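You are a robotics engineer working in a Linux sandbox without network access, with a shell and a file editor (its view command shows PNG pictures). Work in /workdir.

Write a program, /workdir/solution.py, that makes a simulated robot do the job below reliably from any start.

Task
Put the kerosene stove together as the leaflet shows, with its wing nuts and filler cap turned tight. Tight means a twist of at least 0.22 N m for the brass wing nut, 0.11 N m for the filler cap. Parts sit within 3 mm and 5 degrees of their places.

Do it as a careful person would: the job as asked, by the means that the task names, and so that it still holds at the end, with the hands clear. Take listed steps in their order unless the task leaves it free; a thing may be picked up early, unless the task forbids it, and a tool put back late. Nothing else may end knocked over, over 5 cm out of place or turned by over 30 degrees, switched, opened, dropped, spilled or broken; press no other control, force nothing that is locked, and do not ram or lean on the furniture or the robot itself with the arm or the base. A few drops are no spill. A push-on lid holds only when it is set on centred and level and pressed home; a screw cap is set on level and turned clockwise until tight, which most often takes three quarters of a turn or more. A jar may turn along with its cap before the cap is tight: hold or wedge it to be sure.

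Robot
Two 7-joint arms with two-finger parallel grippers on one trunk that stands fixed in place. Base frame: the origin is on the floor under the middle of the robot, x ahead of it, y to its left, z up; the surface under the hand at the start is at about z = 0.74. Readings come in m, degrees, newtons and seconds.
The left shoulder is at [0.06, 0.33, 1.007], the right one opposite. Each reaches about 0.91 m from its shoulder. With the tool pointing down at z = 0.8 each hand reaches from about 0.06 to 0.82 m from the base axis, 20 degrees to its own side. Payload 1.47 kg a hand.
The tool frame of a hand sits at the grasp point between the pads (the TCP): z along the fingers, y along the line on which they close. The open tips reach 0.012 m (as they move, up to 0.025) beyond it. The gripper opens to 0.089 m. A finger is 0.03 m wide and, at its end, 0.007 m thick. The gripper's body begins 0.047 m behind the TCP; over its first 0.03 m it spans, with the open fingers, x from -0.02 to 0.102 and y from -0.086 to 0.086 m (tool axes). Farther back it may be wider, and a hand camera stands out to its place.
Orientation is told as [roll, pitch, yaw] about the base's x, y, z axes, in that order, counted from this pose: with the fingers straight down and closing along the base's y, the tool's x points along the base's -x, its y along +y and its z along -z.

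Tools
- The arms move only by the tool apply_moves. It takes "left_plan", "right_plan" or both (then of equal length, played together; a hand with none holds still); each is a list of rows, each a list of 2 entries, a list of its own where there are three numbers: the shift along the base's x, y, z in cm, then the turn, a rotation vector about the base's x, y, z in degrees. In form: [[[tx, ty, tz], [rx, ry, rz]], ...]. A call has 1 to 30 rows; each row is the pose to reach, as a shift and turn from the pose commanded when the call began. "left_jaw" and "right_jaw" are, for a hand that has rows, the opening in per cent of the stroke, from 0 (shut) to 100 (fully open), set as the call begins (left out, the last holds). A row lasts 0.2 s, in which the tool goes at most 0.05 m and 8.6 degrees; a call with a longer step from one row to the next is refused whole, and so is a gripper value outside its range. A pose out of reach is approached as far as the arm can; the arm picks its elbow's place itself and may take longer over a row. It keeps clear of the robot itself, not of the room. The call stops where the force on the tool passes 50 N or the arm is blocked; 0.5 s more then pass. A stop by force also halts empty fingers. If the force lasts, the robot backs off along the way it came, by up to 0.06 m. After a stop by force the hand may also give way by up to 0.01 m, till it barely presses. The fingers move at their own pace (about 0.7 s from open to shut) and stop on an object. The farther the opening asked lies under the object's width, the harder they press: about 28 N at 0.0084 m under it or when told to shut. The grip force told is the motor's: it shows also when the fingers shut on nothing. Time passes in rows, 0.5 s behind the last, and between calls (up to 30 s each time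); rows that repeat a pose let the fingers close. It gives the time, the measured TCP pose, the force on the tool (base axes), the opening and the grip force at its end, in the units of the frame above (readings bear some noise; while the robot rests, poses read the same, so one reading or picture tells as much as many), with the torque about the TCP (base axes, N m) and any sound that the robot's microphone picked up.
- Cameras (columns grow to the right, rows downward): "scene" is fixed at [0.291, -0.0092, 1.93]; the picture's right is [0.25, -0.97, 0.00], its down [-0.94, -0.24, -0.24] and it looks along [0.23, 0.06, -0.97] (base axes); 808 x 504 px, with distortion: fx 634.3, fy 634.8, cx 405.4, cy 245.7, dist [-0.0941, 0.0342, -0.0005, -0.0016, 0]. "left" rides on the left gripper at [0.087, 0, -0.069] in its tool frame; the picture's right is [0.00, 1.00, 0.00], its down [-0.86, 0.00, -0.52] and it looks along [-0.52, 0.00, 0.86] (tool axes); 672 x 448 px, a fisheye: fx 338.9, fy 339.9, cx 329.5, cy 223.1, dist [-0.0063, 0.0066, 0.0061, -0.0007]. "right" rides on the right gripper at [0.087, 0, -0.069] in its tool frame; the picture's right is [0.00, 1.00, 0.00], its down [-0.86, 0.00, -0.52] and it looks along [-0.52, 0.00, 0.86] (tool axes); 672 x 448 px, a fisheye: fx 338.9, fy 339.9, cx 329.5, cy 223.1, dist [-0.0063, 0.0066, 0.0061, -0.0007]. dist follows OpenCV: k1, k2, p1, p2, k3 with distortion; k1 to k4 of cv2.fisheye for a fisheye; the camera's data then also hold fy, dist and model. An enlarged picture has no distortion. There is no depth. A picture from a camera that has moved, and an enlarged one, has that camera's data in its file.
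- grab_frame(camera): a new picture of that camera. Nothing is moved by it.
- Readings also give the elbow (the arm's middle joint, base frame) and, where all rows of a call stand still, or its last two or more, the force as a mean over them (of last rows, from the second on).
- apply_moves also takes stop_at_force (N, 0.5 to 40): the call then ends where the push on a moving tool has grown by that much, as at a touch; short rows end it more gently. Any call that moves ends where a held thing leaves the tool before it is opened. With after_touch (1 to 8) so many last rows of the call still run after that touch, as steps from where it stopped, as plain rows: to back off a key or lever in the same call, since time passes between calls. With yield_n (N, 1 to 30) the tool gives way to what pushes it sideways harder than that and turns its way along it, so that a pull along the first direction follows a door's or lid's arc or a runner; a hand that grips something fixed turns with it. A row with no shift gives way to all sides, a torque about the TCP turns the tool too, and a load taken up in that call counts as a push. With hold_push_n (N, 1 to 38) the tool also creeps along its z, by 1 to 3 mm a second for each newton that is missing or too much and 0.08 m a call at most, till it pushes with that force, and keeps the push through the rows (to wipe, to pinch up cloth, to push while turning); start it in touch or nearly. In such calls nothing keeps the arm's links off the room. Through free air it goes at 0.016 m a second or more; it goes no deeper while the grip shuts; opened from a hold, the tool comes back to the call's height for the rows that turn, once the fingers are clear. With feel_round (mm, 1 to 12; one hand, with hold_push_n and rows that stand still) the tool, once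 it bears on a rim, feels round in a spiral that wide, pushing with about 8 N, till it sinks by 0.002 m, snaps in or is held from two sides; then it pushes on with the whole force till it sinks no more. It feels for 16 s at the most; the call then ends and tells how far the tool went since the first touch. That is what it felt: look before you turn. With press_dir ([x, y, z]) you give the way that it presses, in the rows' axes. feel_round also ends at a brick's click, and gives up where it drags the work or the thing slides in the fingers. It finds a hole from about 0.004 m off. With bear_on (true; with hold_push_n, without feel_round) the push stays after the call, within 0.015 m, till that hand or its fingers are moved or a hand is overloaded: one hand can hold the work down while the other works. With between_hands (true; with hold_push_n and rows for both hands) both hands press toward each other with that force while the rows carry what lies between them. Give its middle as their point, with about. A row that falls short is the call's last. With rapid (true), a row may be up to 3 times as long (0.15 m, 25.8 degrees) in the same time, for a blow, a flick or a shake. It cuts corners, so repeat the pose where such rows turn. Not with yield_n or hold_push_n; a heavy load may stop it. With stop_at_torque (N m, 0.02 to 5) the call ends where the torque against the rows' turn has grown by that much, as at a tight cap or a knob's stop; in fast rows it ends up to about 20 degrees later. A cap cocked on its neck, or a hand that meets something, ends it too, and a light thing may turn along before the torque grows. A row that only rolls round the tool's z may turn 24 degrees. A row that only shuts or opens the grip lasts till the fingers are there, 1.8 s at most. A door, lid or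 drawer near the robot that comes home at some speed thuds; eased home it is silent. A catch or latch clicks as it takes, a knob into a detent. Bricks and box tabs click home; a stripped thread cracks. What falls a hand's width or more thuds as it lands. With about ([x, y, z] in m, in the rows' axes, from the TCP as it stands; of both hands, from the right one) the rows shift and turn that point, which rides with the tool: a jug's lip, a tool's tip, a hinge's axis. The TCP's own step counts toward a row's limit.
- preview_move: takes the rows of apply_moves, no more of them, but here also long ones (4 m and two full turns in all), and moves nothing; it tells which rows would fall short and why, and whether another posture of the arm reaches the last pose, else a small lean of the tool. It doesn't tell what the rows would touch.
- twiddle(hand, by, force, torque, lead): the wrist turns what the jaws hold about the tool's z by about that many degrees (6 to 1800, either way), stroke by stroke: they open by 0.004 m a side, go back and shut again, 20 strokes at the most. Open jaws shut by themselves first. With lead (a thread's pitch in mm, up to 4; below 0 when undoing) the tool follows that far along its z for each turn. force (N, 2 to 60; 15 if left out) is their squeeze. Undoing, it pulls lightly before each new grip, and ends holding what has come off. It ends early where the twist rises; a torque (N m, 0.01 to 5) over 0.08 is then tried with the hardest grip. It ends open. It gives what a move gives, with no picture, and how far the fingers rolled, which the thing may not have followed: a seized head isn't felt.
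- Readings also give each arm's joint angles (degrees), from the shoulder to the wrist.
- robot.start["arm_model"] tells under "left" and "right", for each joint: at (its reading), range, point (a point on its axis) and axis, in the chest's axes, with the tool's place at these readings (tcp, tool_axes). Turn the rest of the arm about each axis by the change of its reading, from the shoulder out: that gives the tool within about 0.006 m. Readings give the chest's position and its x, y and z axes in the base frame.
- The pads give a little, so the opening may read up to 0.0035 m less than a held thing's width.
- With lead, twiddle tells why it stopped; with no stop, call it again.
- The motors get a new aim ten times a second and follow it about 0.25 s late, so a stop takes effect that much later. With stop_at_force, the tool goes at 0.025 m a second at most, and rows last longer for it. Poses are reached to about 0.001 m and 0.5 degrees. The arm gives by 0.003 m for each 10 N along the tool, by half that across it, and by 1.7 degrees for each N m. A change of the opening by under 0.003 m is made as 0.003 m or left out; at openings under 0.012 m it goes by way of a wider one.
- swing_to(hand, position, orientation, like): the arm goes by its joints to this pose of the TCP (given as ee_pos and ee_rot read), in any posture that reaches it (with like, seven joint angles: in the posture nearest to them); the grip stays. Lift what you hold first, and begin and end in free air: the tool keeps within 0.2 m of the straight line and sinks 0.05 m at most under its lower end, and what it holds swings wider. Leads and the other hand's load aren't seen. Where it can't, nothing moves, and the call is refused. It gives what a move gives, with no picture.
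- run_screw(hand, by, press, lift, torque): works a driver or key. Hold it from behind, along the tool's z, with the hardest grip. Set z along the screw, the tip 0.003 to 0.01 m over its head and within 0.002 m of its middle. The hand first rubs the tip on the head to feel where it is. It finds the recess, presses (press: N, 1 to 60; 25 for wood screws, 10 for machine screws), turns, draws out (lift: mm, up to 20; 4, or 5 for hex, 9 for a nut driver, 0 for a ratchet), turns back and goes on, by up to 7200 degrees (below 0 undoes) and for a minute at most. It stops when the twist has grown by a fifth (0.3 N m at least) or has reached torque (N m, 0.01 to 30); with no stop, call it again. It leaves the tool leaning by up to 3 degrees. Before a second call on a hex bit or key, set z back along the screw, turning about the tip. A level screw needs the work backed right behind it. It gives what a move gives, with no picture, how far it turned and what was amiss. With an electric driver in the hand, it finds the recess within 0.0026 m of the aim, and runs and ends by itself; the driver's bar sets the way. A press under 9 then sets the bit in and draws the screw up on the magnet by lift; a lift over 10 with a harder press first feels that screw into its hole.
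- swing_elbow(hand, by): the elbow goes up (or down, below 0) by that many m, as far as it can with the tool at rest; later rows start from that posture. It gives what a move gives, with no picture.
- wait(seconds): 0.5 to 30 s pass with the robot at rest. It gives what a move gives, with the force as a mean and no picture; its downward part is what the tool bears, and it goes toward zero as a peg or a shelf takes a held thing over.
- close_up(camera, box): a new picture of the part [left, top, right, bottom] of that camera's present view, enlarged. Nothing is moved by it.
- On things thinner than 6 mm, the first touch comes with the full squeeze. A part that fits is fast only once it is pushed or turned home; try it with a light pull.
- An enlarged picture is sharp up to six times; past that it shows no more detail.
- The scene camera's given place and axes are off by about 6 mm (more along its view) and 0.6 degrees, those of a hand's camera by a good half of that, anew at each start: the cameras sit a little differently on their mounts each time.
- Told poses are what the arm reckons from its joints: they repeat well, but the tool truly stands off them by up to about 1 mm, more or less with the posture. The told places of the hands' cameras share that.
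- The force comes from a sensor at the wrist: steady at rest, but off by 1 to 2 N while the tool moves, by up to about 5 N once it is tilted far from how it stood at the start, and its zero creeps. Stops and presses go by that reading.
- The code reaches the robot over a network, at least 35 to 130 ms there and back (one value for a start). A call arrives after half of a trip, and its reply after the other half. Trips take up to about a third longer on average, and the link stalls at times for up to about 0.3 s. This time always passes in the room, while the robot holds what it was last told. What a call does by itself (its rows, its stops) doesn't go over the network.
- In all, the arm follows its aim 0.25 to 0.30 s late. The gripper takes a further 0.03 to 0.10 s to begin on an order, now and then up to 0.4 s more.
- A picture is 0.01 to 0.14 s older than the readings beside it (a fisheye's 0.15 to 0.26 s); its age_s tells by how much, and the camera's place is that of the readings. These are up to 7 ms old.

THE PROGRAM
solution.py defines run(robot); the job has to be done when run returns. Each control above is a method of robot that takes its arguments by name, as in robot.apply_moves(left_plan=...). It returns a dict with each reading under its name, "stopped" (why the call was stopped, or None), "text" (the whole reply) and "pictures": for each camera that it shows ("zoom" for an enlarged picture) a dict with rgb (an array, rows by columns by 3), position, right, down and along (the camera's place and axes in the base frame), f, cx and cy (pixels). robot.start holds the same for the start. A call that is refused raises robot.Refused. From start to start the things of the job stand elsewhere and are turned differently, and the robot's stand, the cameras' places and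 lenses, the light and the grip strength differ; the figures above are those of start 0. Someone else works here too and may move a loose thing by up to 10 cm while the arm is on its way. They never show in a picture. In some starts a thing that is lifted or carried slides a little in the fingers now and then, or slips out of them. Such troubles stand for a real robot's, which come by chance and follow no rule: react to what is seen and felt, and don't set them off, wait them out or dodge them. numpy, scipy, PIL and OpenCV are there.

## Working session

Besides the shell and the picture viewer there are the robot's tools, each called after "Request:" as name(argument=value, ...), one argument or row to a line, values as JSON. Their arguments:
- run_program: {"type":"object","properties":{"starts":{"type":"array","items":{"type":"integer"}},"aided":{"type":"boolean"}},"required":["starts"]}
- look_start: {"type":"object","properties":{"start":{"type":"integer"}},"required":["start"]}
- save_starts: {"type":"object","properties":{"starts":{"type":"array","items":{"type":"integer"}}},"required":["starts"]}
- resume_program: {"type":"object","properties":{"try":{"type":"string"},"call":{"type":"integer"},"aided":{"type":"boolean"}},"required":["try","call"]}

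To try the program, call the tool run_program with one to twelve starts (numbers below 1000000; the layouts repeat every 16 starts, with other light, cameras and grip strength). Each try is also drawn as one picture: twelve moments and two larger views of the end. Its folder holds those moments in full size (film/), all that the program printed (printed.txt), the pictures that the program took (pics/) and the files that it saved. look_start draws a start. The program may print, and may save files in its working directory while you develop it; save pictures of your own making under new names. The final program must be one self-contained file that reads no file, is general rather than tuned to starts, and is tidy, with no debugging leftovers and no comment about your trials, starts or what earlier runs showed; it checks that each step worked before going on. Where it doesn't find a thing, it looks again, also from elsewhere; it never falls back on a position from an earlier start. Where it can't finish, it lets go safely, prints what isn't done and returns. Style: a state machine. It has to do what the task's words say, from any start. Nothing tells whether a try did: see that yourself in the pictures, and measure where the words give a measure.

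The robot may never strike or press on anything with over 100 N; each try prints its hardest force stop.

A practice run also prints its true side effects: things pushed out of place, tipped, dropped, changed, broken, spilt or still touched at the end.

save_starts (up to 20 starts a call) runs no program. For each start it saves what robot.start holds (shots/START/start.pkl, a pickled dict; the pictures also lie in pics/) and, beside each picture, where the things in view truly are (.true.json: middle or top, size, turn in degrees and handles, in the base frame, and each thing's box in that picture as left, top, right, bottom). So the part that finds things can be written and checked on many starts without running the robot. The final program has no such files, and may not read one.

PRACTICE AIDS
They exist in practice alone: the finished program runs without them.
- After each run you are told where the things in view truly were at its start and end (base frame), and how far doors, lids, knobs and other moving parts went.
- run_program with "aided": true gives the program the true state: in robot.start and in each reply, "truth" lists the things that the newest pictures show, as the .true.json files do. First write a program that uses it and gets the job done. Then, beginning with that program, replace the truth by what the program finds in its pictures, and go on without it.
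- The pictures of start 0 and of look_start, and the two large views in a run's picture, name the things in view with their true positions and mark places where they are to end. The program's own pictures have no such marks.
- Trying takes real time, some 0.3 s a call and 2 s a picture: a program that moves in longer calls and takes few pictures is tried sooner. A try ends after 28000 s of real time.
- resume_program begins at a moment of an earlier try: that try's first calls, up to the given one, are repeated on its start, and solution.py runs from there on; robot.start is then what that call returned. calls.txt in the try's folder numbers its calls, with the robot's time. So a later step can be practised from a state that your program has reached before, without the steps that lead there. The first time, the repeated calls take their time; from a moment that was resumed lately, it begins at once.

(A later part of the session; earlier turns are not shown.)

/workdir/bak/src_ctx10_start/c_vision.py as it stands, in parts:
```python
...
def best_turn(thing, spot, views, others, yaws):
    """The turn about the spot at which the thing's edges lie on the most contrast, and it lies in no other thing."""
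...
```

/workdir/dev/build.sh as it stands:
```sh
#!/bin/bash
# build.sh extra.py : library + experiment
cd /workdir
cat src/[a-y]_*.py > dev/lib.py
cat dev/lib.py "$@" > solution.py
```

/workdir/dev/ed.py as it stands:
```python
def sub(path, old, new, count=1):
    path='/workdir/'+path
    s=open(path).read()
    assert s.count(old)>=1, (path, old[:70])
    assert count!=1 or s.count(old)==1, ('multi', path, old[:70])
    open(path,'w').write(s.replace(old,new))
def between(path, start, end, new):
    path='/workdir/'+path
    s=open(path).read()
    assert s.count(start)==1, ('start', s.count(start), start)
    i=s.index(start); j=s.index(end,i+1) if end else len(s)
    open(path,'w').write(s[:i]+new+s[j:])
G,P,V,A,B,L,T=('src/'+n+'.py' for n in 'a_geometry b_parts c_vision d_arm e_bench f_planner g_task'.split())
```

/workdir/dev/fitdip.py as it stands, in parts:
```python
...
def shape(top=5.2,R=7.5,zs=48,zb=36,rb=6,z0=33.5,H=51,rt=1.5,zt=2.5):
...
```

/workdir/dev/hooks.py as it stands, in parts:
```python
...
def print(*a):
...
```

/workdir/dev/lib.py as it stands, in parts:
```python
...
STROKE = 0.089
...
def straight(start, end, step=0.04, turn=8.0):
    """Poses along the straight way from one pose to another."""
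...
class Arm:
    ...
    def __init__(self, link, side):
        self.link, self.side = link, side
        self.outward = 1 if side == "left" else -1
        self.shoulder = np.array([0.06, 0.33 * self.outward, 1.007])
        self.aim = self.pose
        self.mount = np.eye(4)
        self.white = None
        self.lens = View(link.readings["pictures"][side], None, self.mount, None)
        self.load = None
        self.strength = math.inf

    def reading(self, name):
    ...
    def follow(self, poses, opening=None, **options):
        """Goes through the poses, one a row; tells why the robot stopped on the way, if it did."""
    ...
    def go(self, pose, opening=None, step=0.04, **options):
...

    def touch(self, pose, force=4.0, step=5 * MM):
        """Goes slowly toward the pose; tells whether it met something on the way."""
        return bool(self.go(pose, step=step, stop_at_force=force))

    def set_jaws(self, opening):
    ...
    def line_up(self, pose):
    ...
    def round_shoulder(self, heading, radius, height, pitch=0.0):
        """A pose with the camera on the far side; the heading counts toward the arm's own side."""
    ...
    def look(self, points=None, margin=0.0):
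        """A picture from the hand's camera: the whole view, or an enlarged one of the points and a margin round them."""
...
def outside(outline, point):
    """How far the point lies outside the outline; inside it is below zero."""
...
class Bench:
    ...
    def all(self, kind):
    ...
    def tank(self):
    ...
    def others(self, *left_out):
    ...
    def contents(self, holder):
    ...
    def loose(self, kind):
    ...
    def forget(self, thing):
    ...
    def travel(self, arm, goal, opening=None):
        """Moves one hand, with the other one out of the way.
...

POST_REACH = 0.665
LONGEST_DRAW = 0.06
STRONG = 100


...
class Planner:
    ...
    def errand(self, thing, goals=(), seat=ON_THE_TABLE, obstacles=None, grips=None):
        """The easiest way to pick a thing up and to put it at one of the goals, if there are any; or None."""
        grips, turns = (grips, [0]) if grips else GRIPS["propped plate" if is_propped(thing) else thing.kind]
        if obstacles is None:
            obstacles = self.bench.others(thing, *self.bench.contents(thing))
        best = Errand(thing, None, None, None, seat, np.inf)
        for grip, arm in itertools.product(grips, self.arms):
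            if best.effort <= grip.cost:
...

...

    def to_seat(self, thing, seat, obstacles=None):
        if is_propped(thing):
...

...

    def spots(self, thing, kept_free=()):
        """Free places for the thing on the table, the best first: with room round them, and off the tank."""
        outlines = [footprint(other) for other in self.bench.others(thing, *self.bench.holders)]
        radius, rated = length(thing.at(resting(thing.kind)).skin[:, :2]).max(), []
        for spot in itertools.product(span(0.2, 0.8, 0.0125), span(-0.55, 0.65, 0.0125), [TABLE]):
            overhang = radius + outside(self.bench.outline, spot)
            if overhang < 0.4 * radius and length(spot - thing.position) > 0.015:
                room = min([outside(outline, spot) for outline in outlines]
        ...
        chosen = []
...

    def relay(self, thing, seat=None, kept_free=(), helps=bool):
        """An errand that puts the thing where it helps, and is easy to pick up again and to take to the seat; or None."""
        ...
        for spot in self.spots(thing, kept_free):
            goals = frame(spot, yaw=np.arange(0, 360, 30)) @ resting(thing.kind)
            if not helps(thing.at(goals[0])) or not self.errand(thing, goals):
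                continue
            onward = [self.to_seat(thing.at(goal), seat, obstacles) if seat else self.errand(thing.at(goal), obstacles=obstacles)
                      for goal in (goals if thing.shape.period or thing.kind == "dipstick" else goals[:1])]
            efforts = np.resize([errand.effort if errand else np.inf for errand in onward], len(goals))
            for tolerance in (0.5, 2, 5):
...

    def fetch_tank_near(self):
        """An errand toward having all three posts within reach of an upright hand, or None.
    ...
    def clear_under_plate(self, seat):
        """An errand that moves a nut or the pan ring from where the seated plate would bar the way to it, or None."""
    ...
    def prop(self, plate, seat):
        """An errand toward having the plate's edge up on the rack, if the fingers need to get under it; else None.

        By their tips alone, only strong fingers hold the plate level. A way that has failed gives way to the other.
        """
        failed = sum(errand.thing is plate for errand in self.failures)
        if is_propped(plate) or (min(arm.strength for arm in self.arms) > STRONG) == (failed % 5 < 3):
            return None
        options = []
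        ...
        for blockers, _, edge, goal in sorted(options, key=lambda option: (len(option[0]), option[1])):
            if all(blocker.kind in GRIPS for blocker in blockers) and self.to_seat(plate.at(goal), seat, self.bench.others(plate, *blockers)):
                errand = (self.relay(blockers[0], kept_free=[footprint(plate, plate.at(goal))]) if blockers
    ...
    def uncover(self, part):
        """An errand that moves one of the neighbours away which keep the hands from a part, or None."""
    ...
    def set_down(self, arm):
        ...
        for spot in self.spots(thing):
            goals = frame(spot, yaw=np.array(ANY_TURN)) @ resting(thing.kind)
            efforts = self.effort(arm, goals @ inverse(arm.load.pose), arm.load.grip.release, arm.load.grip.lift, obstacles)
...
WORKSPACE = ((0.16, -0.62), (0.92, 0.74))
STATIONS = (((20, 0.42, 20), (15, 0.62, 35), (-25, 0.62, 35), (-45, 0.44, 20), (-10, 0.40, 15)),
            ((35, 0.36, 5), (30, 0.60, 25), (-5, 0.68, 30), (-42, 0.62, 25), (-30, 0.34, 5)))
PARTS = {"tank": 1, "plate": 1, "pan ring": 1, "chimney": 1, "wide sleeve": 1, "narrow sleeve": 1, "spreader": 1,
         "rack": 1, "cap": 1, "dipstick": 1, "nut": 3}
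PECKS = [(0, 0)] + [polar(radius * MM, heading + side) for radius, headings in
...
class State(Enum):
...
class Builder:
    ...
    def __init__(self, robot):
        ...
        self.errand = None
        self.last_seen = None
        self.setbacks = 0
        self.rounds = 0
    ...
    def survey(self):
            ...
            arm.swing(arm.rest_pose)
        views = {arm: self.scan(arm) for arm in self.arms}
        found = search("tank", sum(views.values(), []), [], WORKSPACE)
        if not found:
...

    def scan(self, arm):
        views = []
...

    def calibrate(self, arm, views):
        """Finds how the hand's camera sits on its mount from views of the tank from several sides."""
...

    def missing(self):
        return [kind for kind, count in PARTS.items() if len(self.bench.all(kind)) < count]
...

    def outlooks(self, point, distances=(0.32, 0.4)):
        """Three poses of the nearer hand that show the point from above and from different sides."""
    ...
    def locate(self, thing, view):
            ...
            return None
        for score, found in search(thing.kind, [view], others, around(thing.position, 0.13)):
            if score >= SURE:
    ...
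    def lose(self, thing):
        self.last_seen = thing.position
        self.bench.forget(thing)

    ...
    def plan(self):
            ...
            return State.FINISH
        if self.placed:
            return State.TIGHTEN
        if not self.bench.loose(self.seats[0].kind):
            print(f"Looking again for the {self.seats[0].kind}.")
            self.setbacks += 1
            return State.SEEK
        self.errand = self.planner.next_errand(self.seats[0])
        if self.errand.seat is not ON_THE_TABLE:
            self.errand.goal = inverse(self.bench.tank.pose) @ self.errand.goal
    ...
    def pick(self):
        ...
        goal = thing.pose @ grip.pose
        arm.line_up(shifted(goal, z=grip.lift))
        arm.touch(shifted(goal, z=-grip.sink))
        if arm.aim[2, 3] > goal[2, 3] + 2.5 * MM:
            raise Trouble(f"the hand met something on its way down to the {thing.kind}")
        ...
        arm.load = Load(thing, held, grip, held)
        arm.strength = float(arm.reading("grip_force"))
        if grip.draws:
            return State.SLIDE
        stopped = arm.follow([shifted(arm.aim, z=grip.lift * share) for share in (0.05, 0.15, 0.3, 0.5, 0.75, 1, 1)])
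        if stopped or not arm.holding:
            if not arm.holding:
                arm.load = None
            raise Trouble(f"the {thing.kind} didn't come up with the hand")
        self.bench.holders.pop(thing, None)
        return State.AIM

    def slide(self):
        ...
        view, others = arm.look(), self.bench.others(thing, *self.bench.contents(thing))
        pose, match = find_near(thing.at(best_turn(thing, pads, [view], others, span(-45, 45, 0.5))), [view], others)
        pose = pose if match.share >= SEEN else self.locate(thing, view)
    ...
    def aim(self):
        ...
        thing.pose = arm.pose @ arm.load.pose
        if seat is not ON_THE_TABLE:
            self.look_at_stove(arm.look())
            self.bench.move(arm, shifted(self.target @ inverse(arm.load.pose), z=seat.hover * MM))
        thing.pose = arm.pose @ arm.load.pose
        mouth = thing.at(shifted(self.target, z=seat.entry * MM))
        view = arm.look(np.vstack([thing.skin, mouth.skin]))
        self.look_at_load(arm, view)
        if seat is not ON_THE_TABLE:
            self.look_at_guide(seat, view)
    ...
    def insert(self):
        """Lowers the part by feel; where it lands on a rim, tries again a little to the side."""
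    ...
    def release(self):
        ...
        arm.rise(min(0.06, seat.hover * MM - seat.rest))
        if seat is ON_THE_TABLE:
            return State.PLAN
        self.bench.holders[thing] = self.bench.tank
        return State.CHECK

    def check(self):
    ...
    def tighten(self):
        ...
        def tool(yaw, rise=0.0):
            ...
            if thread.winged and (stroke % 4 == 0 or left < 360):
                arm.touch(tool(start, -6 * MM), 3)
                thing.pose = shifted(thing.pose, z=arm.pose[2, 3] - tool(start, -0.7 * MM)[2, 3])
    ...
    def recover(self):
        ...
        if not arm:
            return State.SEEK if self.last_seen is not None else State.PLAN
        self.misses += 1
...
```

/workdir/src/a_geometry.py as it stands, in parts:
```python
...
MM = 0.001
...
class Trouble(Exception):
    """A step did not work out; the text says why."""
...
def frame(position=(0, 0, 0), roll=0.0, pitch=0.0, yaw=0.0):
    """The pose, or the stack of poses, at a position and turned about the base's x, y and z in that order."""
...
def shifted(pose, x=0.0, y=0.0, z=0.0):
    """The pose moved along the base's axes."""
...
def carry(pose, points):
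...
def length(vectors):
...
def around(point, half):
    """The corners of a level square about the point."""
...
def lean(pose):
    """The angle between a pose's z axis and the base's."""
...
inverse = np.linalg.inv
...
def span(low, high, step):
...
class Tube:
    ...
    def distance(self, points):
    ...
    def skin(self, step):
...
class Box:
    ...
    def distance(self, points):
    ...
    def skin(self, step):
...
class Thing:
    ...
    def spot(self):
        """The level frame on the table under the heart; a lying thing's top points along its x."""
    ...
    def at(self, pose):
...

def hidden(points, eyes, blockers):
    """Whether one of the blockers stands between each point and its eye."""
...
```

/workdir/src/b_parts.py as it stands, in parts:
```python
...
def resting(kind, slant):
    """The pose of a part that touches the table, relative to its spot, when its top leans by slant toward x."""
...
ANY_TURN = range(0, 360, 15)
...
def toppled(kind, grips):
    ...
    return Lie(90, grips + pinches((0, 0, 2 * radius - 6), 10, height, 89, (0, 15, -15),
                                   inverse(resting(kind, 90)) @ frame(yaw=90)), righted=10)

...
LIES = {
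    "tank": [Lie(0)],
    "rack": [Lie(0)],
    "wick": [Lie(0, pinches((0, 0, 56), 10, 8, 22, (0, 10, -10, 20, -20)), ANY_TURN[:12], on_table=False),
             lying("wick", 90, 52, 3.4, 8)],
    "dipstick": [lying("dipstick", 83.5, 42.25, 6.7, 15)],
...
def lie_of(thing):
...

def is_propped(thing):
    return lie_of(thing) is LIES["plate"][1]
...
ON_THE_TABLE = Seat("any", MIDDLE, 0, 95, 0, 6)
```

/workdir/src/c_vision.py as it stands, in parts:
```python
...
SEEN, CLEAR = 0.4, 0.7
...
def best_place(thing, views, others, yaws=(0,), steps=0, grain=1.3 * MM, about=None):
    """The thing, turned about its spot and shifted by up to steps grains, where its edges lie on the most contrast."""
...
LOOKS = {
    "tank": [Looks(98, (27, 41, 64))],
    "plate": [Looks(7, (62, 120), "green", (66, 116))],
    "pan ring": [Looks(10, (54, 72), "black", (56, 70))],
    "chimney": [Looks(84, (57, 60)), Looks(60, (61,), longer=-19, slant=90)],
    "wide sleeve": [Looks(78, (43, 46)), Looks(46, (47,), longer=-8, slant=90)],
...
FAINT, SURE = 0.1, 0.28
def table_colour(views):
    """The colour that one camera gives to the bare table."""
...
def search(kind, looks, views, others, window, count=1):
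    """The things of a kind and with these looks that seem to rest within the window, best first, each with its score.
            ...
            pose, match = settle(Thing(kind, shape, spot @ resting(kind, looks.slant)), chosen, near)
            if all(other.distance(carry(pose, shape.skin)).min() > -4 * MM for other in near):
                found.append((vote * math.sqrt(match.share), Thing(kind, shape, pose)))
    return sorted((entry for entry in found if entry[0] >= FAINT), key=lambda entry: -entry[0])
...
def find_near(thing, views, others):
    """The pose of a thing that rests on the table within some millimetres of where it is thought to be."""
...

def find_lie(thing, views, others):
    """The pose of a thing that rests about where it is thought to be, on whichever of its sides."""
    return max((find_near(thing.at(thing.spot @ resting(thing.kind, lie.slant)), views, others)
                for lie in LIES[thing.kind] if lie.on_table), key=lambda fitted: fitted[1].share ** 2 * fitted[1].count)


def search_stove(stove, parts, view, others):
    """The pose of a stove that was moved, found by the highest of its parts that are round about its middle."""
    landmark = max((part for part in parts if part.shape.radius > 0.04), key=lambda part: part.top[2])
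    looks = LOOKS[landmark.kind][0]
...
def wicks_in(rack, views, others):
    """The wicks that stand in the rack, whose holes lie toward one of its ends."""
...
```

```bash
cd /workdir && PYTHONPATH=dev python - <<'EOF'
from ed import *
# parts
sub(P,'''                                   inverse(resting(kind, 90)) @ frame(yaw=90)), righted=10)''','''                                   inverse(resting(kind, 90)) @ frame(yaw=90)), (0, 180), righted=10)''')
sub(P,'''def is_propped(thing):''','''def laid_down(thing):
    """The pose, relative to its spot, in which a thing comes to rest when it is let go on the table."""
    slants = [lie.slant for lie in LIES[thing.kind] if lie.on_table]
    return resting(thing.kind, min(slants, key=lambda slant: abs(slant - lean(thing.pose))))


def is_propped(thing):''')
# planner
sub(L,'''POST_REACH = 0.665
LONGEST_DRAW = 0.06
STRONG = 100
''','''POST_REACH = 0.66
LONGEST_DRAW = 0.06
''')
sub(L,'''(grips, [0]) if grips else GRIPS["propped plate" if is_propped(thing) else thing.kind]''','''(grips, [0]) if grips else (lie_of(thing).grips, lie_of(thing).turns)''')
between(L,'''    def to_seat(self''','''    def spots(self''','''    def onward(self, thing, seat, obstacles=None):
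        """The errand that takes a thing to the seat or, if it has fallen over, sets it on its foot; or None."""
        if lie_of(thing).righted:
            pose = shifted(resting(thing.kind, lie_of(thing).righted), z=2 * MM)
            spots = np.array([thing.spot[:3, 3], *self.spots(thing)[:3]])
            goals = frame(spots[:, None], yaw=np.arange(0, 360, 30)).reshape(-1, 4, 4) @ pose
            return self.errand(thing, goals, obstacles=obstacles)
        if is_propped(thing):
            seat = replace(seat, drop=9.5, inside=13)
        return self.errand(thing, self.bench.tank.pose @ seat.pose(np.array(seat.yaws)), seat, obstacles)

    def next_errand(self, seat):
        """The errand that fills the seat, or one that has to come before it."""
        parts = sorted(self.bench.loose(seat.kind), key=lambda part: part.standing)
        first = seat.kind == "plate" and (self.clear_under_plate(seat) or self.prop(parts[0], seat))
        if first:
            return first
        errands = filter(None, (self.onward(part, seat) for part in parts))
        errand = next(errands, None) if seat.kind == "wick" else min(errands, key=lambda e: e.effort, default=None)
        for part in parts:
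            errand = errand or (self.errand(part) and self.relay(part, seat)) or self.uncover(part)
        if not errand:
            raise Trouble(f"no hand can bring the {seat.kind} to its place")
        return errand

''')
sub(L,'length(thing.at(resting(thing.kind)).skin[:, :2])','length(thing.at(laid_down(thing)).skin[:, :2])')
sub(L,'length(spot - thing.position) > 0.015','length(spot - here) > 0.015')
sub(L,'''        radius, rated = length(thing.at(laid_down(thing)).skin[:, :2]).max(), []''','''        radius, here, rated = length(thing.at(laid_down(thing)).skin[:, :2]).max(), thing.spot[:3, 3], []''')
sub(L,'goals = frame(spot, yaw=np.arange(0, 360, 30)) @ resting(thing.kind)','goals = frame(spot, yaw=np.arange(0, 360, 30)) @ laid_down(thing)')
sub(L,'''            onward = [self.to_seat(thing.at(goal), seat, obstacles) if seat else self.errand(thing.at(goal), obstacles=obstacles)
                      for goal in (goals if thing.shape.period or thing.kind == "dipstick" else goals[:1])]
            efforts = np.resize([errand.effort if errand else np.inf for errand in onward], len(goals))''','''            moved = [thing.at(goal) for goal in (goals[:1] if thing.standing and not thing.shape.period else goals)]
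            later = [self.onward(there, seat, obstacles) if seat else self.errand(there, obstacles=obstacles)
                     for there in moved]
            efforts = np.resize([errand.effort if errand else np.inf for errand in later], len(goals))''')
sub(L,'''            if all(blocker.kind in GRIPS for blocker in blockers) and self.to_seat(plate.at(goal), seat, self.bench.others(plate, *blockers)):''','''            movable = all(lie_of(blocker).grips for blocker in blockers)
            if movable and self.onward(plate.at(goal), seat, self.bench.others(plate, *blockers)):''')
sub(L,'''        """An errand toward having the plate's edge up on the rack, if the fingers need to get under it; else None.

        By their tips alone, only strong fingers hold the plate level. A way that has failed gives way to the other.
        """
        failed = sum(errand.thing is plate for errand in self.failures)
        if is_propped(plate) or (min(arm.strength for arm in self.arms) > STRONG) == (failed % 5 < 3):
            return None''','''        """An errand toward having the plate's edge up on the rack, so that a finger gets under it; or None.

        Lying flat, the plate is held by the very fingertips alone, which is only tried once this way has failed.
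        """
        if is_propped(plate) or sum(errand.thing is plate for errand in self.failures) % 5 >= 3:
            return None''')
sub(L,'goals = frame(spot, yaw=np.array(ANY_TURN)) @ resting(thing.kind)','goals = frame(spot, yaw=np.array(ANY_TURN)) @ laid_down(thing)')
sub(A,'''        self.strength = math.inf
''','')
sub(T,'''        arm.strength = float(arm.reading("grip_force"))
''','')
EOF
grep -n "to_seat\|resting(" src/*.py
```

```text
src/b_parts.py:148:def resting(kind, slant):
src/b_parts.py:172:    pose = resting(kind, slant)
src/b_parts.py:182:                                   inverse(resting(kind, 90)) @ frame(yaw=90)), (0, 180), righted=10)
src/b_parts.py:212:LIES["dipstick"][0].grips += pinches((-11, 0, 7.5), 6.3, 15, 27, (0,), inverse(resting("dipstick", 83.5)), cost=2)
src/b_parts.py:227:    return resting(thing.kind, min(slants, key=lambda slant: abs(slant - lean(thing.pose))))
src/c_vision.py:356:            pose, match = settle(Thing(kind, shape, spot @ resting(kind, looks.slant)), chosen, near)
src/c_vision.py:391:    return max((find_near(thing.at(thing.spot @ resting(thing.kind, lie.slant)), views, others)
src/f_planner.py:104:            pose = shifted(resting(thing.kind, lie_of(thing).righted), z=2 * MM)
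```

```bash
cd /workdir && PYTHONPATH=dev python - <<'EOF'
from ed import *
sub(L,'''            spots = np.array([thing.spot[:3, 3], *self.spots(thing)[:3]])
            goals = frame(spots[:, None], yaw=np.arange(0, 360, 30)).reshape(-1, 4, 4) @ pose
            return self.errand(thing, goals, obstacles=obstacles)''','''            goals = [frame(spot, yaw=yaw) @ pose for spot in self.spots(thing)[:4] for yaw in range(0, 360, 30)]
            return self.errand(thing, np.array(goals), obstacles=obstacles) if goals else None''')
between(V,'def find_lie(','def search_stove','''def find_lie(thing, views, others):
    """The pose of a thing that rests about where it is thought to be, on whichever of its sides."""
    poses = [thing.pose] + [thing.spot @ resting(thing.kind, lie.slant)
                            for lie in LIES[thing.kind] if lie.on_table and lie is not lie_of(thing)]
    return max((find_near(thing.at(pose), views, others) for pose in poses),
               key=lambda fitted: fitted[1].share ** 2 * fitted[1].count)


''')
sub(T,'''"rack": 1, "cap": 1, "dipstick": 1, "nut": 3}''','''"rack": 1, "cap": 1, "dipstick": 1, "nut": 3, "wick": 6}''')
sub(T,'''        self.last_seen = None
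        self.setbacks = 0''','''        self.lost = None
        self.scans = 0
        self.setbacks = 0''')
sub(T,'''        views = {arm: self.scan(arm) for arm in self.arms}
        found = search("tank", sum(views.values(), []), [], WORKSPACE)''','''        views = self.scan()
        found = search("tank", *LOOKS["tank"], sum(views.values(), []), [], WORKSPACE)''')
between(T,'    def scan(self, arm):','    def calibrate(','''    def scan(self):
        """Each hand's views of the whole table, from other places than the time before."""
        views, stations = {arm: [] for arm in self.arms}, STATIONS[self.scans % len(STATIONS)]
        self.scans += 1
        for arm in self.arms:
            for heading, radius, pitch in stations:
                self.bench.travel(arm, arm.round_shoulder(heading, radius, 1.10, pitch), STROKE)
                views[arm].append(arm.look())
            if arm.white is None:
                arm.white = table_colour(views[arm])
            for view in views[arm]:
                view.white = arm.white
        return views

''')
between(T,'    def missing(self):','    def outlooks(','''    def missing(self, kind):
        return PARTS[kind] - len(self.bench.all(kind))

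    def discover(self, views, window):
        """Adds the missing parts that the views show within the window; in doubt a close look decides.

        Once the work is under way, a part may also have fallen over.
        """
        for kind in filter(self.missing, PARTS):
            found = [entry for looks in LOOKS[kind] if self.surveyed or looks.slant == LIES[kind][0].slant
                     for entry in search(kind, looks, views, self.bench.things, window, self.missing(kind))]
            for score, thing in sorted(found, key=lambda entry: -entry[0]):
                astray = outside(self.bench.outline, thing.position) > (0.15 if self.surveyed else 0.3)
                if self.missing(kind) and not astray and (score >= SURE and not self.surveyed or self.confirm(thing)):
                    self.bench.things.append(thing)

    def confirm(self, thing):
        """Whether close looks show the thing about where it seems to be; notes how it lies there."""
        views = self.look_round(thing.middle, (0.2, 0.26, 0.34), thing.skin, 2)
        if not views:
            return False
        thing.pose, match = find_lie(thing, views, self.bench.things)
        return match.share >= CLEAR - 0.1 and not overlaps(thing, self.bench.things)

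    def take_stock(self, rack):
        """Looks at the rack from near by, and notes the wicks in it."""
        for wick in self.bench.contents(rack):
            self.bench.forget(wick)
        views = self.look_round(rack.position, points=np.vstack([rack.edges, rack.edges + (0, 0, 0.04)]))
        rack.pose = find_near(rack, views, self.bench.others(rack))[0]
        for wick in wicks_in(rack, views, self.bench.things)[:self.missing("wick")]:
            self.bench.things.append(wick)
            self.bench.holders[wick] = rack
        self.discover(views, around(rack.position, 0.17))

    def seek(self):
        """Looks for missing parts: in the rack, round the place where one was lost, then over the whole table."""
        for rack in self.bench.all("rack") if self.missing("wick") else []:
            self.take_stock(rack)
        if self.lost and self.missing(self.lost.kind):
            place = self.lost.spot[:3, 3]
            self.discover(self.look_round(place), around(place, 0.2))
            if self.missing(self.lost.kind) and self.confirm(self.lost):
                self.bench.things.append(self.lost)
        self.lost = None
        if any(map(self.missing, PARTS)):
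            outline = self.bench.outline
            self.discover(sum(self.scan().values(), []), (outline.min(0) - 0.15, outline.max(0) + 0.15))
        return State.PLAN

    def look_round(self, point, distances=(0.32, 0.4), points=None, count=3):
        """Views of a place from different sides, enlarged to the points if any are given."""
        views = []
        for arm, pose in self.outlooks(point, distances)[:count]:
            self.bench.travel(arm, pose, STROKE)
            views.append(arm.look(points, 0.015))
        return views

''')
sub(T,'''        for score, found in search(thing.kind, [view], others, around(thing.position, 0.13)):''','''        looks = min(LOOKS[thing.kind], key=lambda looks: abs(looks.slant - lean(thing.pose)))
        for score, found in search(thing.kind, looks, [view], others, around(thing.position, 0.13)):''')
sub(T,'''        self.last_seen = thing.position
''','''        self.lost = thing
''')
sub(T,'State.SEEK if self.last_seen is not None else','State.SEEK if self.lost else')
sub(T,'''        if self.placed:
            return State.TIGHTEN
        if not self.bench.loose(self.seats[0].kind):
            print(f"Looking again for the {self.seats[0].kind}.")
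            self.setbacks += 1
            return State.SEEK
        self.errand = self.planner.next_errand(self.seats[0])
''','''        if not self.placed and not self.bench.loose(self.seats[0].kind):
            print(f"Looking again for the {self.seats[0].kind}.")
            self.setbacks += 1
            return State.SEEK
        first = self.planner.fetch_tank_near()
        if self.placed and not first:
            return State.TIGHTEN
        self.errand = first or self.planner.next_errand(self.seats[0])
''')
sub(T,'''        arm.line_up(shifted(goal, z=grip.lift))
        arm.touch(shifted(goal, z=-grip.sink))
''','''        before = goal @ frame((0, 0, -grip.thrust))
        arm.line_up(shifted(before, z=grip.lift))
        arm.touch(before, shifted(goal, z=-grip.sink))
''')
sub(A,'''    def touch(self, pose, force=4.0, step=5 * MM):
        """Goes slowly toward the pose; tells whether it met something on the way."""
        return bool(self.go(pose, step=step, stop_at_force=force))
''','''    def touch(self, *poses, force=4.0, step=5 * MM):
        """Goes slowly from pose to pose; tells whether it met something on the way."""
        legs = [straight(*ends, step) for ends in itertools.pairwise([self.aim, *poses])]
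        return bool(self.follow(np.vstack(legs), stop_at_force=force))
''')
sub(T,'arm.touch(tool(start, -6 * MM), 3)','arm.touch(tool(start, -6 * MM), force=3)')
sub(T,'''        if stopped or not arm.holding:
            if not arm.holding:
                arm.load = None
            raise''','''        if not arm.holding:
            arm.load = None
            self.lose(thing)
        if stopped or not arm.load:
            raise''')
sub(T,'''find_near(thing.at(best_turn(thing, pads, [view], others, span(-45, 45, 0.5))), [view], others)''','''find_near(best_place(thing, [view], others, span(-45, 45, 0.5), about=pads), [view], others)''')
sub(T,'''        if seat is ON_THE_TABLE:
            return State.PLAN
        self.bench.holders[thing] = self.bench.tank
        return State.CHECK
''','''        if seat is not ON_THE_TABLE:
            self.bench.holders[thing] = self.bench.tank
            return State.CHECK
        if abs(lean(thing.pose) - lie_of(thing).slant) < 3:
            return State.PLAN
        self.lose(thing)
        return State.SEEK
''')
sub(V,'''            if all(other.distance(carry(pose, shape.skin)).min() > -4 * MM for other in near):
''','''            if not overlaps(Thing(kind, shape, pose), near):
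''')
sub(G,'''def hidden(points, eyes, blockers):''','''def overlaps(thing, others):
    return any(other.distance(thing.skin).min() < -4 * MM or length(other.middle - thing.middle) < 8 * MM
               for other in others)


def hidden(points, eyes, blockers):''')
EOF
grep -n "arm.go(\|\.touch(" src/*.py; dev/build.sh dev/hooks.py; python -c "import sys; sys.path.insert(0,'dev'); import lib"
```

```text
src/g_task.py:266:        arm.touch(before, shifted(goal, z=-grip.sink))
src/g_task.py:367:            touched = (arm.touch(shifted(home, *peck, max(end + 1, seat.entry - 6) * MM), step=2 * MM)
src/g_task.py:368:                       or arm.touch(shifted(home, *peck, end * MM)))
src/g_task.py:373:            arm.go(shifted(arm.aim, z=home[2, 3] + (seat.entry + 6) * MM - arm.aim[2, 3]), step=0.015)
src/g_task.py:440:        if arm.touch(tool(first_yaw(), clearing)):
src/g_task.py:449:                arm.touch(tool(start, -6 * MM), force=3)
src/g_task.py:549:            arm.touch(shifted(arm.aim, z=TABLE - arm.aim[2, 3]))
```

```bash
cd /workdir && PYTHONPATH=dev python - <<'EOF'
from ed import *
sub(G,'''    return any(other.distance(thing.skin).min() < -4 * MM or length(other.middle - thing.middle) < 8 * MM
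               for other in others)''','''    """Whether the thing reaches into one of the others, or is one of them seen twice."""
    return any(other.distance(thing.skin).min() < -4 * MM
               or (other.kind == thing.kind and length(other.middle - thing.middle) < 8 * MM) for other in others)''')
EOF
grep -n "== tighten nut" runs/042_start66/log.txt | head; awk '/== tighten nut/{c++} c==1' runs/042_start64/log.txt | head -70 | cut -c1-150
```

```text
600:== tighten nut real 1020
706:== tighten nut real 1400
836:== tighten nut real 1903
848:== tighten nut real 1911
860:== tighten nut real 1919
872:== tighten nut real 1928
884:== tighten nut real 1936
896:== tighten nut real 1944
908:== tighten nut real 1952
== tighten nut real 1079
#409 t777 l2 jaw=44.9 P655.9,206.9,1004.1 R0.0,0.1,-163.2 F-0.1,-0.1,-0.7 T0.03,-0.05,-0.01 w40.3/0  | q 4,28,10,74,-5,79,31
  fit look_at_stove tank M(0.63,405) d0.0,0.3,-0.0 r-0.0,0.0,0.1 s-0.1
  fit look_at_guide tank M(0.98,44) d-0.1,-0.4,0.0 r-0.0,-0.0,-0.0 s-0.0
  best_fit look_at_screw nut M(0.96,157) d0.1,-0.0,-0.2 r-0.0,0.1,-0.6 s0.1
#412 t779 l2  P655.7,206.8,998.9 R0.0,0.0,-163.7 F0.2,-0.2,-0.7 T0.04,-0.01,-0.01 w40.3/0  | q 4,28,11,75,-5,78,31
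#413 t780 l5 force=4 P656.0,206.4,976.2 R0.0,0.0,-163.7 F0.3,-0.1,-0.8 T0.02,0.02,-0.02 w40.3/0  | q 4,28,10,78,-5,74,31
#414 t782 l1 jaw=8.99 P655.9,206.4,976.2 R0.0,0.0,-163.7 F0.3,-0.1,-0.8 T0.03,0.03,-0.01 w8.7/0  | q 4,28,10,78,-5,74,31
#415 t783 l2 force=3 P656.1,206.4,972.8 R0.0,0.0,-163.7 F-0.2,-0.2,0.1 T0.05,-0.02,-0.01 w8.7/0 the force on the tool chan | q 4,28,10,79,-5,74,31
#416 t786 l9 torque=0.15 P656.0,206.8,973.3 R-0.1,0.0,58.4 F1.1,0.0,-0.5 T0.02,-0.06,0.01 w8.0/0  | q -11,31,31,79,-16,75,-101
#417 t787 l1 jaw=44.9 P656.0,206.8,973.3 R-0.1,0.0,58.3 F-0.2,-0.1,-0.5 T0.02,-0.05,-0.01 w39.9/0  | q -11,31,31,79,-16,75,-101
#418 t790 l11  P655.9,207.3,975.7 R0.3,0.0,-112.5 F0.0,0.0,-0.7 T0.02,-0.02,-0.01 w39.9/0  | q 12,27,0,79,0,73,79
#419 t791 l1 jaw=8.99 P655.9,207.3,975.7 R0.3,0.0,-112.6 F0.0,-0.1,-0.9 T0.02,-0.03,-0.01 w8.4/0  | q 12,27,0,79,0,73,79
#420 t794 l11 torque=0.15 P655.8,206.5,972.9 R-0.1,0.0,58.3 F1.9,-0.7,-0.7 T0.06,-0.06,0.02 w8.7/1  | q -11,31,31,79,-16,75,-101
#421 t795 l1 jaw=44.9 P655.8,206.5,972.9 R-0.1,0.0,58.4 F0.1,-0.4,-0.8 T0.06,0.00,-0.01 w39.5/0  | q -11,31,31,79,-16,75,-101
#422 t798 l11  P656.2,206.7,975.2 R0.3,-0.1,-112.6 F0.0,-0.2,-0.7 T0.04,-0.03,-0.01 w39.5/0  | q 11,27,0,79,0,74,79
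#423 t799 l1 jaw=8.99 P656.3,206.8,975.1 R0.3,-0.1,-112.6 F0.1,-0.1,-0.8 T0.03,-0.02,-0.01 w7.2/0  | q 11,27,0,79,0,74,79
#424 t802 l11 torque=0.15 P656.3,207.0,972.5 R0.3,0.2,58.2 F-0.1,-0.3,-0.9 T0.03,-0.02,0.01 w7.6/1  | q -11,31,31,78,-16,76,-101
#425 t803 l1 jaw=44.9 P656.4,207.0,972.6 R0.3,0.2,58.3 F0.1,-0.2,-0.6 T0.04,0.00,0.00 w39.5/0  | q -11,31,31,78,-16,76,-101
#426 t806 l11  P655.8,206.9,974.5 R0.2,0.0,-112.5 F0.0,-0.3,-0.8 T0.05,-0.03,-0.02 w39.5/0  | q 12,27,0,79,-0,73,79
#427 t807 l1 jaw=8.99 P655.8,206.9,974.5 R0.2,0.0,-112.6 F-0.1,-0.3,-0.8 T0.05,-0.05,-0.01 w7.2/0  | q 11,27,0,79,-0,73,79
#428 t810 l11 torque=0.15 P656.4,206.8,972.3 R0.0,0.1,58.3 F0.0,-0.4,-0.5 T0.04,-0.07,0.01 w7.6/1  | q -11,31,31,78,-16,75,-101
#429 t811 l1 jaw=44.9 P656.4,206.8,972.3 R0.0,0.1,58.4 F-0.2,-0.2,-0.5 T0.04,-0.06,-0.01 w40.3/0  | q -11,31,31,78,-16,75,-101
#430 t814 l11  P655.2,207.1,974.1 R-0.1,0.1,-112.5 F0.2,-0.2,-0.6 T0.03,0.01,-0.01 w40.3/0  | q 12,27,0,79,-0,74,79
#431 t815 l1 jaw=8.99 P655.3,207.0,974.1 R-0.1,0.1,-112.6 F0.2,-0.1,-0.6 T0.02,0.01,-0.01 w8.7/0  | q 12,27,0,79,-0,74,79
#432 t816 l2 force=3 P655.3,206.9,970.9 R-0.1,0.1,-112.6 F0.1,-0.2,-0.1 T0.06,0.02,-0.01 w8.7/0 the force on the tool chan | q 12,28,0,79,-0,73,79
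#433 t819 l11 torque=0.15 P656.6,206.6,971.3 R0.3,-0.1,58.2 F-1.0,-0.2,-1.0 T0.04,-0.01,0.01 w8.0/1  | q -9,31,28,78,-15,75,-102
#434 t820 l1 jaw=44.9 P656.8,206.6,971.6 R0.3,-0.1,58.2 F-0.2,-0.3,-0.8 T0.05,-0.04,-0.01 w39.9/0  | q -9,31,28,78,-15,75,-102
#435 t823 l11  P656.8,206.5,973.3 R0.3,0.0,-112.7 F0.0,-0.3,-0.7 T0.05,-0.02,-0.01 w39.9/0  | q 13,28,-2,79,1,73,78
#436 t824 l1 jaw=8.99 P656.8,206.5,973.3 R0.3,0.0,-112.7 F0.0,-0.4,-0.6 T0.06,-0.03,-0.01 w8.4/0  | q 13,28,-2,79,1,73,78
#437 t828 l11 torque=0.15 P656.3,206.8,970.7 R0.3,-0.1,58.2 F-2.0,-0.5,-0.5 T0.06,0.03,0.02 w8.4/1  | q -10,31,30,78,-15,75,-101
#438 t829 l1 jaw=44.9 P656.4,206.9,970.7 R0.3,-0.1,58.2 F0.0,-0.5,-0.7 T0.08,-0.01,-0.01 w39.5/0  | q -10,31,30,78,-15,75,-101
#439 t832 l11  P656.5,207.2,972.8 R0.2,-0.1,-112.9 F-0.2,-0.3,-0.6 T0.06,-0.06,-0.01 w39.5/0  | q 12,28,-1,79,1,73,78
#440 t833 l1 jaw=8.99 P657.0,206.3,973.0 R0.2,-0.1,-112.9 F-0.3,-0.2,-0.6 T0.06,0.00,-0.01 w7.2/0  | q 12,28,-1,79,1,73,78
#441 t836 l11 torque=0.15 P656.5,206.6,970.4 R0.1,-0.1,58.0 F0.0,-0.1,-0.9 T0.03,-0.03,-0.01 w7.2/0  | q -10,31,30,79,-16,75,-101
#442 t837 l1 jaw=44.9 P656.4,206.6,970.3 R0.1,-0.1,58.1 F0.1,0.0,-0.8 T0.02,-0.02,-0.01 w39.9/0  | q -10,31,30,79,-16,75,-101
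#443 t840 l11  P657.0,206.9,972.7 R0.4,-0.2,-112.8 F-0.1,-0.1,-0.8 T0.01,-0.04,0.00 w39.9/0  | q 12,27,-1,79,1,73,78
#444 t841 l1 jaw=8.99 P657.0,206.9,972.5 R0.4,-0.2,-112.9 F-0.2,-0.3,-0.8 T0.04,-0.05,-0.01 w8.4/0  | q 12,28,-1,79,1,73,78
#445 t844 l11 torque=0.15 P656.8,206.7,969.6 R0.4,-0.1,58.4 F-1.8,-0.4,-1.0 T0.05,0.02,0.02 w8.4/0  | q -8,31,28,78,-14,75,-102
#446 t846 l1 jaw=44.9 P656.8,206.7,969.5 R0.4,-0.1,58.4 F0.2,-0.4,-0.7 T0.07,0.00,-0.01 w39.5/0  | q -8,31,28,78,-14,75,-102
#447 t848 l11  P656.6,206.3,972.1 R0.3,-0.1,-112.6 F-0.1,-0.2,-1.1 T0.03,-0.06,-0.02 w39.5/0  | q 12,28,-0,79,0,73,79
#448 t849 l1 jaw=8.99 P656.6,206.3,972.0 R0.3,-0.1,-112.7 F-0.1,-0.2,-1.0 T0.03,-0.04,-0.01 w7.2/0  | q 12,28,-0,79,0,73,79
#449 t850 l2 force=3 P656.6,206.4,969.0 R0.2,-0.1,-112.7 F-0.2,-0.2,-0.2 T0.05,-0.03,-0.01 w7.2/0 the force on the tool chan | q 12,28,-0,80,0,73,79
#450 t854 l11 torque=0.15 P656.0,206.6,969.7 R0.0,0.1,58.1 F-0.1,-0.4,-0.4 T0.06,-0.05,0.01 w7.6/1  | q -9,30,28,79,-14,74,-102
#451 t855 l1 jaw=44.9 P656.0,206.6,969.7 R0.0,0.1,58.2 F-0.1,-0.3,-0.6 T0.05,-0.05,-0.01 w39.5/0  | q -9,30,28,79,-14,74,-102
#452 t858 l11  P656.4,207.0,971.4 R0.0,0.0,-112.9 F-0.2,-0.3,-1.1 T0.05,-0.05,-0.02 w39.5/0  | q 13,28,-2,79,1,73,78
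#453 t859 l1 jaw=8.99 P656.5,206.9,971.6 R0.0,0.0,-112.9 F-0.2,-0.3,-1.0 T0.05,-0.05,-0.02 w7.2/0  | q 13,28,-2,79,1,73,78
#454 t862 l11 torque=0.15 P656.4,207.1,969.2 R0.0,0.2,58.3 F0.1,-0.4,-0.5 T0.02,-0.04,0.01 w7.6/1  | q -9,30,29,79,-14,74,-102
#455 t864 l1 jaw=44.9 P656.4,207.1,969.2 R0.0,0.2,58.4 F0.0,-0.1,-0.7 T0.03,-0.02,-0.01 w39.5/0  | q -9,30,29,79,-14,74,-102
#456 t866 l11  P656.5,207.2,971.1 R0.1,0.1,-112.7 F-0.1,-0.1,-0.9 T0.02,-0.05,-0.01 w39.5/0  | q 13,28,-2,79,1,73,78
#457 t867 l1 jaw=8.99 P656.3,207.1,971.1 R0.1,0.1,-112.8 F-0.2,-0.3,-0.8 T0.04,-0.05,-0.01 w7.2/0  | q 13,28,-2,79,1,73,78
#458 t870 l9 torque=0.15 P656.2,206.8,968.3 R-0.1,0.2,106.1 F0.0,-0.1,-0.8 T0.05,-0.04,0.01 w7.6/1  | q -3,29,19,80,-10,73,-57
#459 t876 l26 torque=0.12 P656.4,206.8,968.3 R-0.1,0.1,58.1 F-0.2,-0.4,-0.4 T0.05,-0.08,0.02 w7.6/1  | q -10,30,29,79,-15,74,-102
#460 t877 l1 jaw=44.9 P656.4,206.8,968.3 R-0.1,0.1,58.1 F-0.3,-0.3,-0.6 T0.06,-0.08,-0.02 w39.5/0  | q -10,30,29,79,-15,74,-102
#461 t880 l11  P656.6,206.7,970.6 R0.2,-0.1,-113.0 F0.1,-0.5,-0.4 T0.08,-0.02,-0.02 w39.5/0  | q 13,28,-1,79,1,73,78
#462 t881 l1 jaw=8.99 P656.6,206.7,970.5 R0.2,-0.1,-113.0 F0.0,-0.5,-0.5 T0.07,-0.03,-0.02 w7.2/0  | q 13,28,-1,79,1,73,78
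#463 t882 l2 force=3 P656.8,206.7,967.5 R0.1,-0.1,-113.0 F-0.1,-0.1,-0.3 T0.03,-0.03,-0.02 w7.2/0 the force on the tool chan | q 13,28,-1,80,1,73,78
#464 t889 l30 torque=0.12 P656.0,206.6,968.3 R-0.1,0.3,-168.3 F-0.3,-0.7,-0.8 T0.08,-0.07,0.01 w7.6/1  | q 7,28,7,80,-4,72,26
#465 t895 l30 torque=0.12 P656.1,207.0,968.2 R0.2,0.2,135.7 F0.1,-0.2,-0.5 T0.06,-0.03,0.01 w7.6/2  | q 0,28,15,80,-7,73,-28
#466 t902 l30 torque=0.12 P656.2,206.8,968.0 R-0.2,0.2,79.5 F0.6,0.0,-0.8 T0.06,-0.06,0.02 w7.6/1  | q -6,29,24,80,-12,73,-82
#467 t905 l13 torque=0.12 P656.0,206.1,968.1 R-0.2,0.5,58.7 F-0.2,-0.9,-0.6 T0.03,-0.03,0.01 w7.6/1  | q -8,30,27,79,-13,74,-102
#468 t906 l1 jaw=44.9 P655.5,206.9,968.1 R-0.4,0.1,58.7 F-0.1,-0.3,-1.0 T0.05,-0.04,-0.02 w39.5/0  | q -8,30,27,80,-13,73,-102
#469 t909 l11  P655.8,207.1,970.2 R0.0,0.1,-112.6 F-0.1,-0.2,-0.8 T0.04,-0.04,-0.02 w39.5/0  | q 14,28,-3,79,1,73,78
#470 t911 l1 jaw=8.99 P655.8,207.0,970.2 R0.0,0.1,-112.7 F-0.2,-0.1,-0.9 T0.03,-0.05,-0.01 w7.2/0  | q 14,28,-3,79,1,73,78
#471 t912 l2 force=3 P656.3,206.8,967.0 R0.0,0.1,-112.7 F-0.1,-0.4,-0.7 T0.06,-0.02,-0.01 w7.2/0 the force on the tool chan | q 14,28,-3,80,1,73,78
#472 t919 l30 torque=0.12 P655.7,206.4,967.9 R0.0,0.2,-168.2 F0.0,0.0,-0.7 T0.04,-0.03,0.08 w8.7/4  | q 8,28,5,80,-3,72,25
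#473 t920 l3  P655.7,206.4,967.9 R0.0,0.2,-169.9 F0.1,-0.3,-0.9 T0.05,-0.03,0.11 w9.1/4  | q 8,28,5,80,-3,72,23
#474 t921 l3  P655.7,206.4,967.9 R0.0,0.2,-171.4 F-0.1,-0.2,-0.7 T0.01,-0.02,0.11 w9.1/4  | q 8,28,6,80,-3,72,22
#475 t922 l3  P655.7,206.5,967.9 R0.0,0.2,-172.9 F-0.2,-0.7,-0.9 T0.07,-0.07,0.11 w9.1/4  | q 7,28,6,80,-3,72,20
#476 t924 l3  P655.7,206.5,967.9 R0.0,0.2,-174.9 F0.1,-0.7,-0.7 T0.05,-0.01,0.12 w9.1/4  | q 7,28,6,80,-3,72,19
```

```bash
cd /workdir && sed -n '706,850p' runs/042_start66/log.txt | grep -v "jaw=44\|l11  P\|r11  P\|r10  P" | cut -c1-125 | awk 'NR<22 || /force=3|>>|fit/'
```

```text
== tighten nut real 1400
  fit look_at_guide tank M(0.82,36) d1.3,-1.4,0.0 r0.0,-0.0,-0.0 s0.0
  best_fit look_at_screw nut M(0.64,106) d-0.4,0.7,0.6 r-0.0,0.1,2.0 s0.5
#493 t897 l2  P704.5,168.9,999.4 R0.2,0.0,-142.2 F0.9,-0.6,-0.3 T0.08,0.14,0.00 w40.5/0  | q 3,46,25,47,-18,89,59
#494 t898 l5 force=4 P704.7,168.7,977.6 R0.2,0.0,-142.2 F0.5,-1.1,-0.7 T0.15,0.08,0.00 w40.5/0  | q 1,45,25,53,-18,85,59
#495 t900 l1 jaw=8.99 P704.6,168.6,977.1 R0.2,0.0,-142.2 F0.5,-0.6,-0.3 T0.09,0.08,0.00 w8.8/0  | q 1,45,25,53,-18,85,59
#496 t901 l2 force=3 P704.4,168.7,972.8 R0.2,0.0,-142.2 F-0.2,-0.8,-0.5 T0.18,0.06,0.00 w8.8/0 the force on the tool chan | q
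#497 t904 l10 torque=0.15 P704.9,169.0,974.2 R0.1,-0.1,56.0 F-1.7,-0.3,-0.2 T0.09,0.10,0.03 w8.5/1  | q -8,51,48,52,-35,89,-9
#500 t909 l1 jaw=8.99 P705.4,169.0,976.3 R-0.1,0.0,-114.9 F-0.5,-1.2,-0.3 T0.19,0.12,-0.01 w9.2/0  | q 5,45,19,52,-13,85,84
#501 t912 l11 torque=0.15 P705.2,168.6,974.0 R0.2,0.2,56.0 F-1.9,-0.3,0.0 T0.13,0.17,0.01 w8.5/1  | q -7,52,48,51,-35,90,-96
#504 t917 l1 jaw=8.99 P704.9,169.3,975.4 R-0.2,-0.3,-114.8 F-0.6,0.2,-1.1 T0.11,0.13,-0.02 w9.2/1  | q 5,45,18,52,-13,85,84
#505 t920 l11 torque=0.15 P705.2,168.9,973.5 R0.3,-0.1,56.2 F-2.2,0.5,-0.5 T0.16,0.21,0.02 w8.8/2  | q -7,51,47,51,-35,90,-96
#508 t925 l1 jaw=8.99 P705.3,168.3,974.8 R0.0,-0.1,-114.9 F-1.6,-0.6,-0.5 T0.11,0.16,-0.03 w7.5/1  | q 4,45,21,52,-15,85,85
#509 t929 l11 torque=0.15 P704.7,169.2,973.1 R0.2,0.0,56.0 F-3.0,0.2,0.1 T0.16,0.23,0.00 w8.2/2  | q -7,51,47,51,-35,89,-96
#512 t934 l1 jaw=8.99 P705.3,168.2,974.8 R-0.1,-0.1,-114.8 F-1.8,-0.5,-0.7 T0.10,0.16,-0.03 w8.5/0  | q 4,45,21,52,-15,85,85
#513 t935 l2 force=3 P705.9,169.0,974.6 R0.0,-0.1,-114.7 F0.0,0.2,-0.4 T0.06,0.13,0.00 w8.5/0 the force on the tool chan | q 
#514 t938 l11 torque=0.15 P705.1,168.9,975.0 R0.2,0.3,56.0 F-1.1,-0.1,-0.6 T0.16,0.15,0.03 w8.5/1  | q -7,51,47,50,-35,90,-97
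#517 t943 l1 jaw=8.99 P704.5,168.5,977.4 R0.0,0.0,-115.0 F-0.4,-0.7,-0.1 T0.18,0.18,-0.02 w7.1/1  | q 4,45,21,52,-14,85,85
#518 t946 l11 torque=0.15 P704.2,168.9,974.6 R0.1,0.2,56.1 F-1.9,-0.7,-0.2 T0.13,0.11,0.04 w7.5/1  | q -7,51,46,51,-34,89,-97
#521 t951 l1 jaw=8.99 P704.7,168.8,976.9 R0.0,0.0,-115.3 F-0.3,-0.2,-0.7 T0.10,0.17,-0.02 w7.1/0  | q 4,45,21,52,-15,85,85
#522 t954 l11 torque=0.15 P704.2,168.7,973.6 R0.0,0.2,55.6 F-1.9,-0.3,0.1 T0.12,0.14,0.03 w7.5/1  | q -8,51,47,52,-34,89,-97
#530 t968 l2 force=3 P704.9,168.6,974.1 R-0.2,0.0,-115.0 F-0.5,-0.6,-0.2 T0.19,0.15,0.00 w7.5/1 the force on the tool chan | 
#545 t1001 l2 force=3 P704.7,169.0,973.6 R0.3,-0.1,-115.1 F0.3,-0.6,-0.5 T0.14,0.16,0.00 w8.2/0 the force on the tool chan | 
#553 t1031 l2 force=3 P705.5,168.4,976.3 R0.0,0.1,-114.9 F0.6,-0.2,0.1 T0.04,0.11,0.00 w7.1/0 the force on the tool chan | q 
#567 t1070 l2 force=3 P705.6,169.1,976.4 R0.0,-0.2,-114.6 F0.4,-0.3,-0.1 T0.05,0.08,0.00 w8.5/0 the force on the tool chan | 
#575 t1099 l2 force=3 P704.6,169.2,976.1 R0.1,0.0,-115.2 F-0.9,0.5,0.9 T0.02,0.07,0.01 w4.1/0 the force on the tool chan | q 
#583 t1128 l2 force=3 P705.9,168.5,976.0 R0.1,0.4,-115.0 F0.3,0.0,0.5 T0.03,0.06,0.00 w7.1/0 the force on the tool chan | q 8
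#591 t1159 l2 force=3 P705.1,169.2,976.4 R-0.2,-0.3,-114.8 F0.1,-0.3,-0.2 T0.04,0.06,0.00 w8.2/0 the force on the tool chan |
#599 t1191 l2 force=3 P705.4,168.5,976.3 R0.1,0.0,-115.0 F0.6,0.0,-0.3 T0.01,0.14,-0.01 w8.5/0 the force on the tool chan | q
#607 t1220 l2 force=3 P704.8,169.4,976.2 R0.0,-0.1,-114.8 F0.5,-0.7,-0.3 T0.10,0.11,0.00 w8.8/0 the force on the tool chan | 
>> Setback: the nut turns without getting tight.
  fit look_at_stove tank M(0.50,524) d-1.3,1.5,0.0 r-0.0,-0.0,0.4 s0.2
  fit look_at_guide tank M(0.82,33) d0.6,-0.6,0.0 r0.0,-0.0,-0.0 s0.0
  best_fit look_at_screw nut M(0.43,62) d0.1,0.0,-1.2 r-0.1,0.0,150.7 s-1.8
>> Setback: the nut turns without getting tight.
  fit look_at_stove tank M(0.47,335) d-0.8,1.0,0.0 r0.0,-0.0,-0.7 s0.0
```

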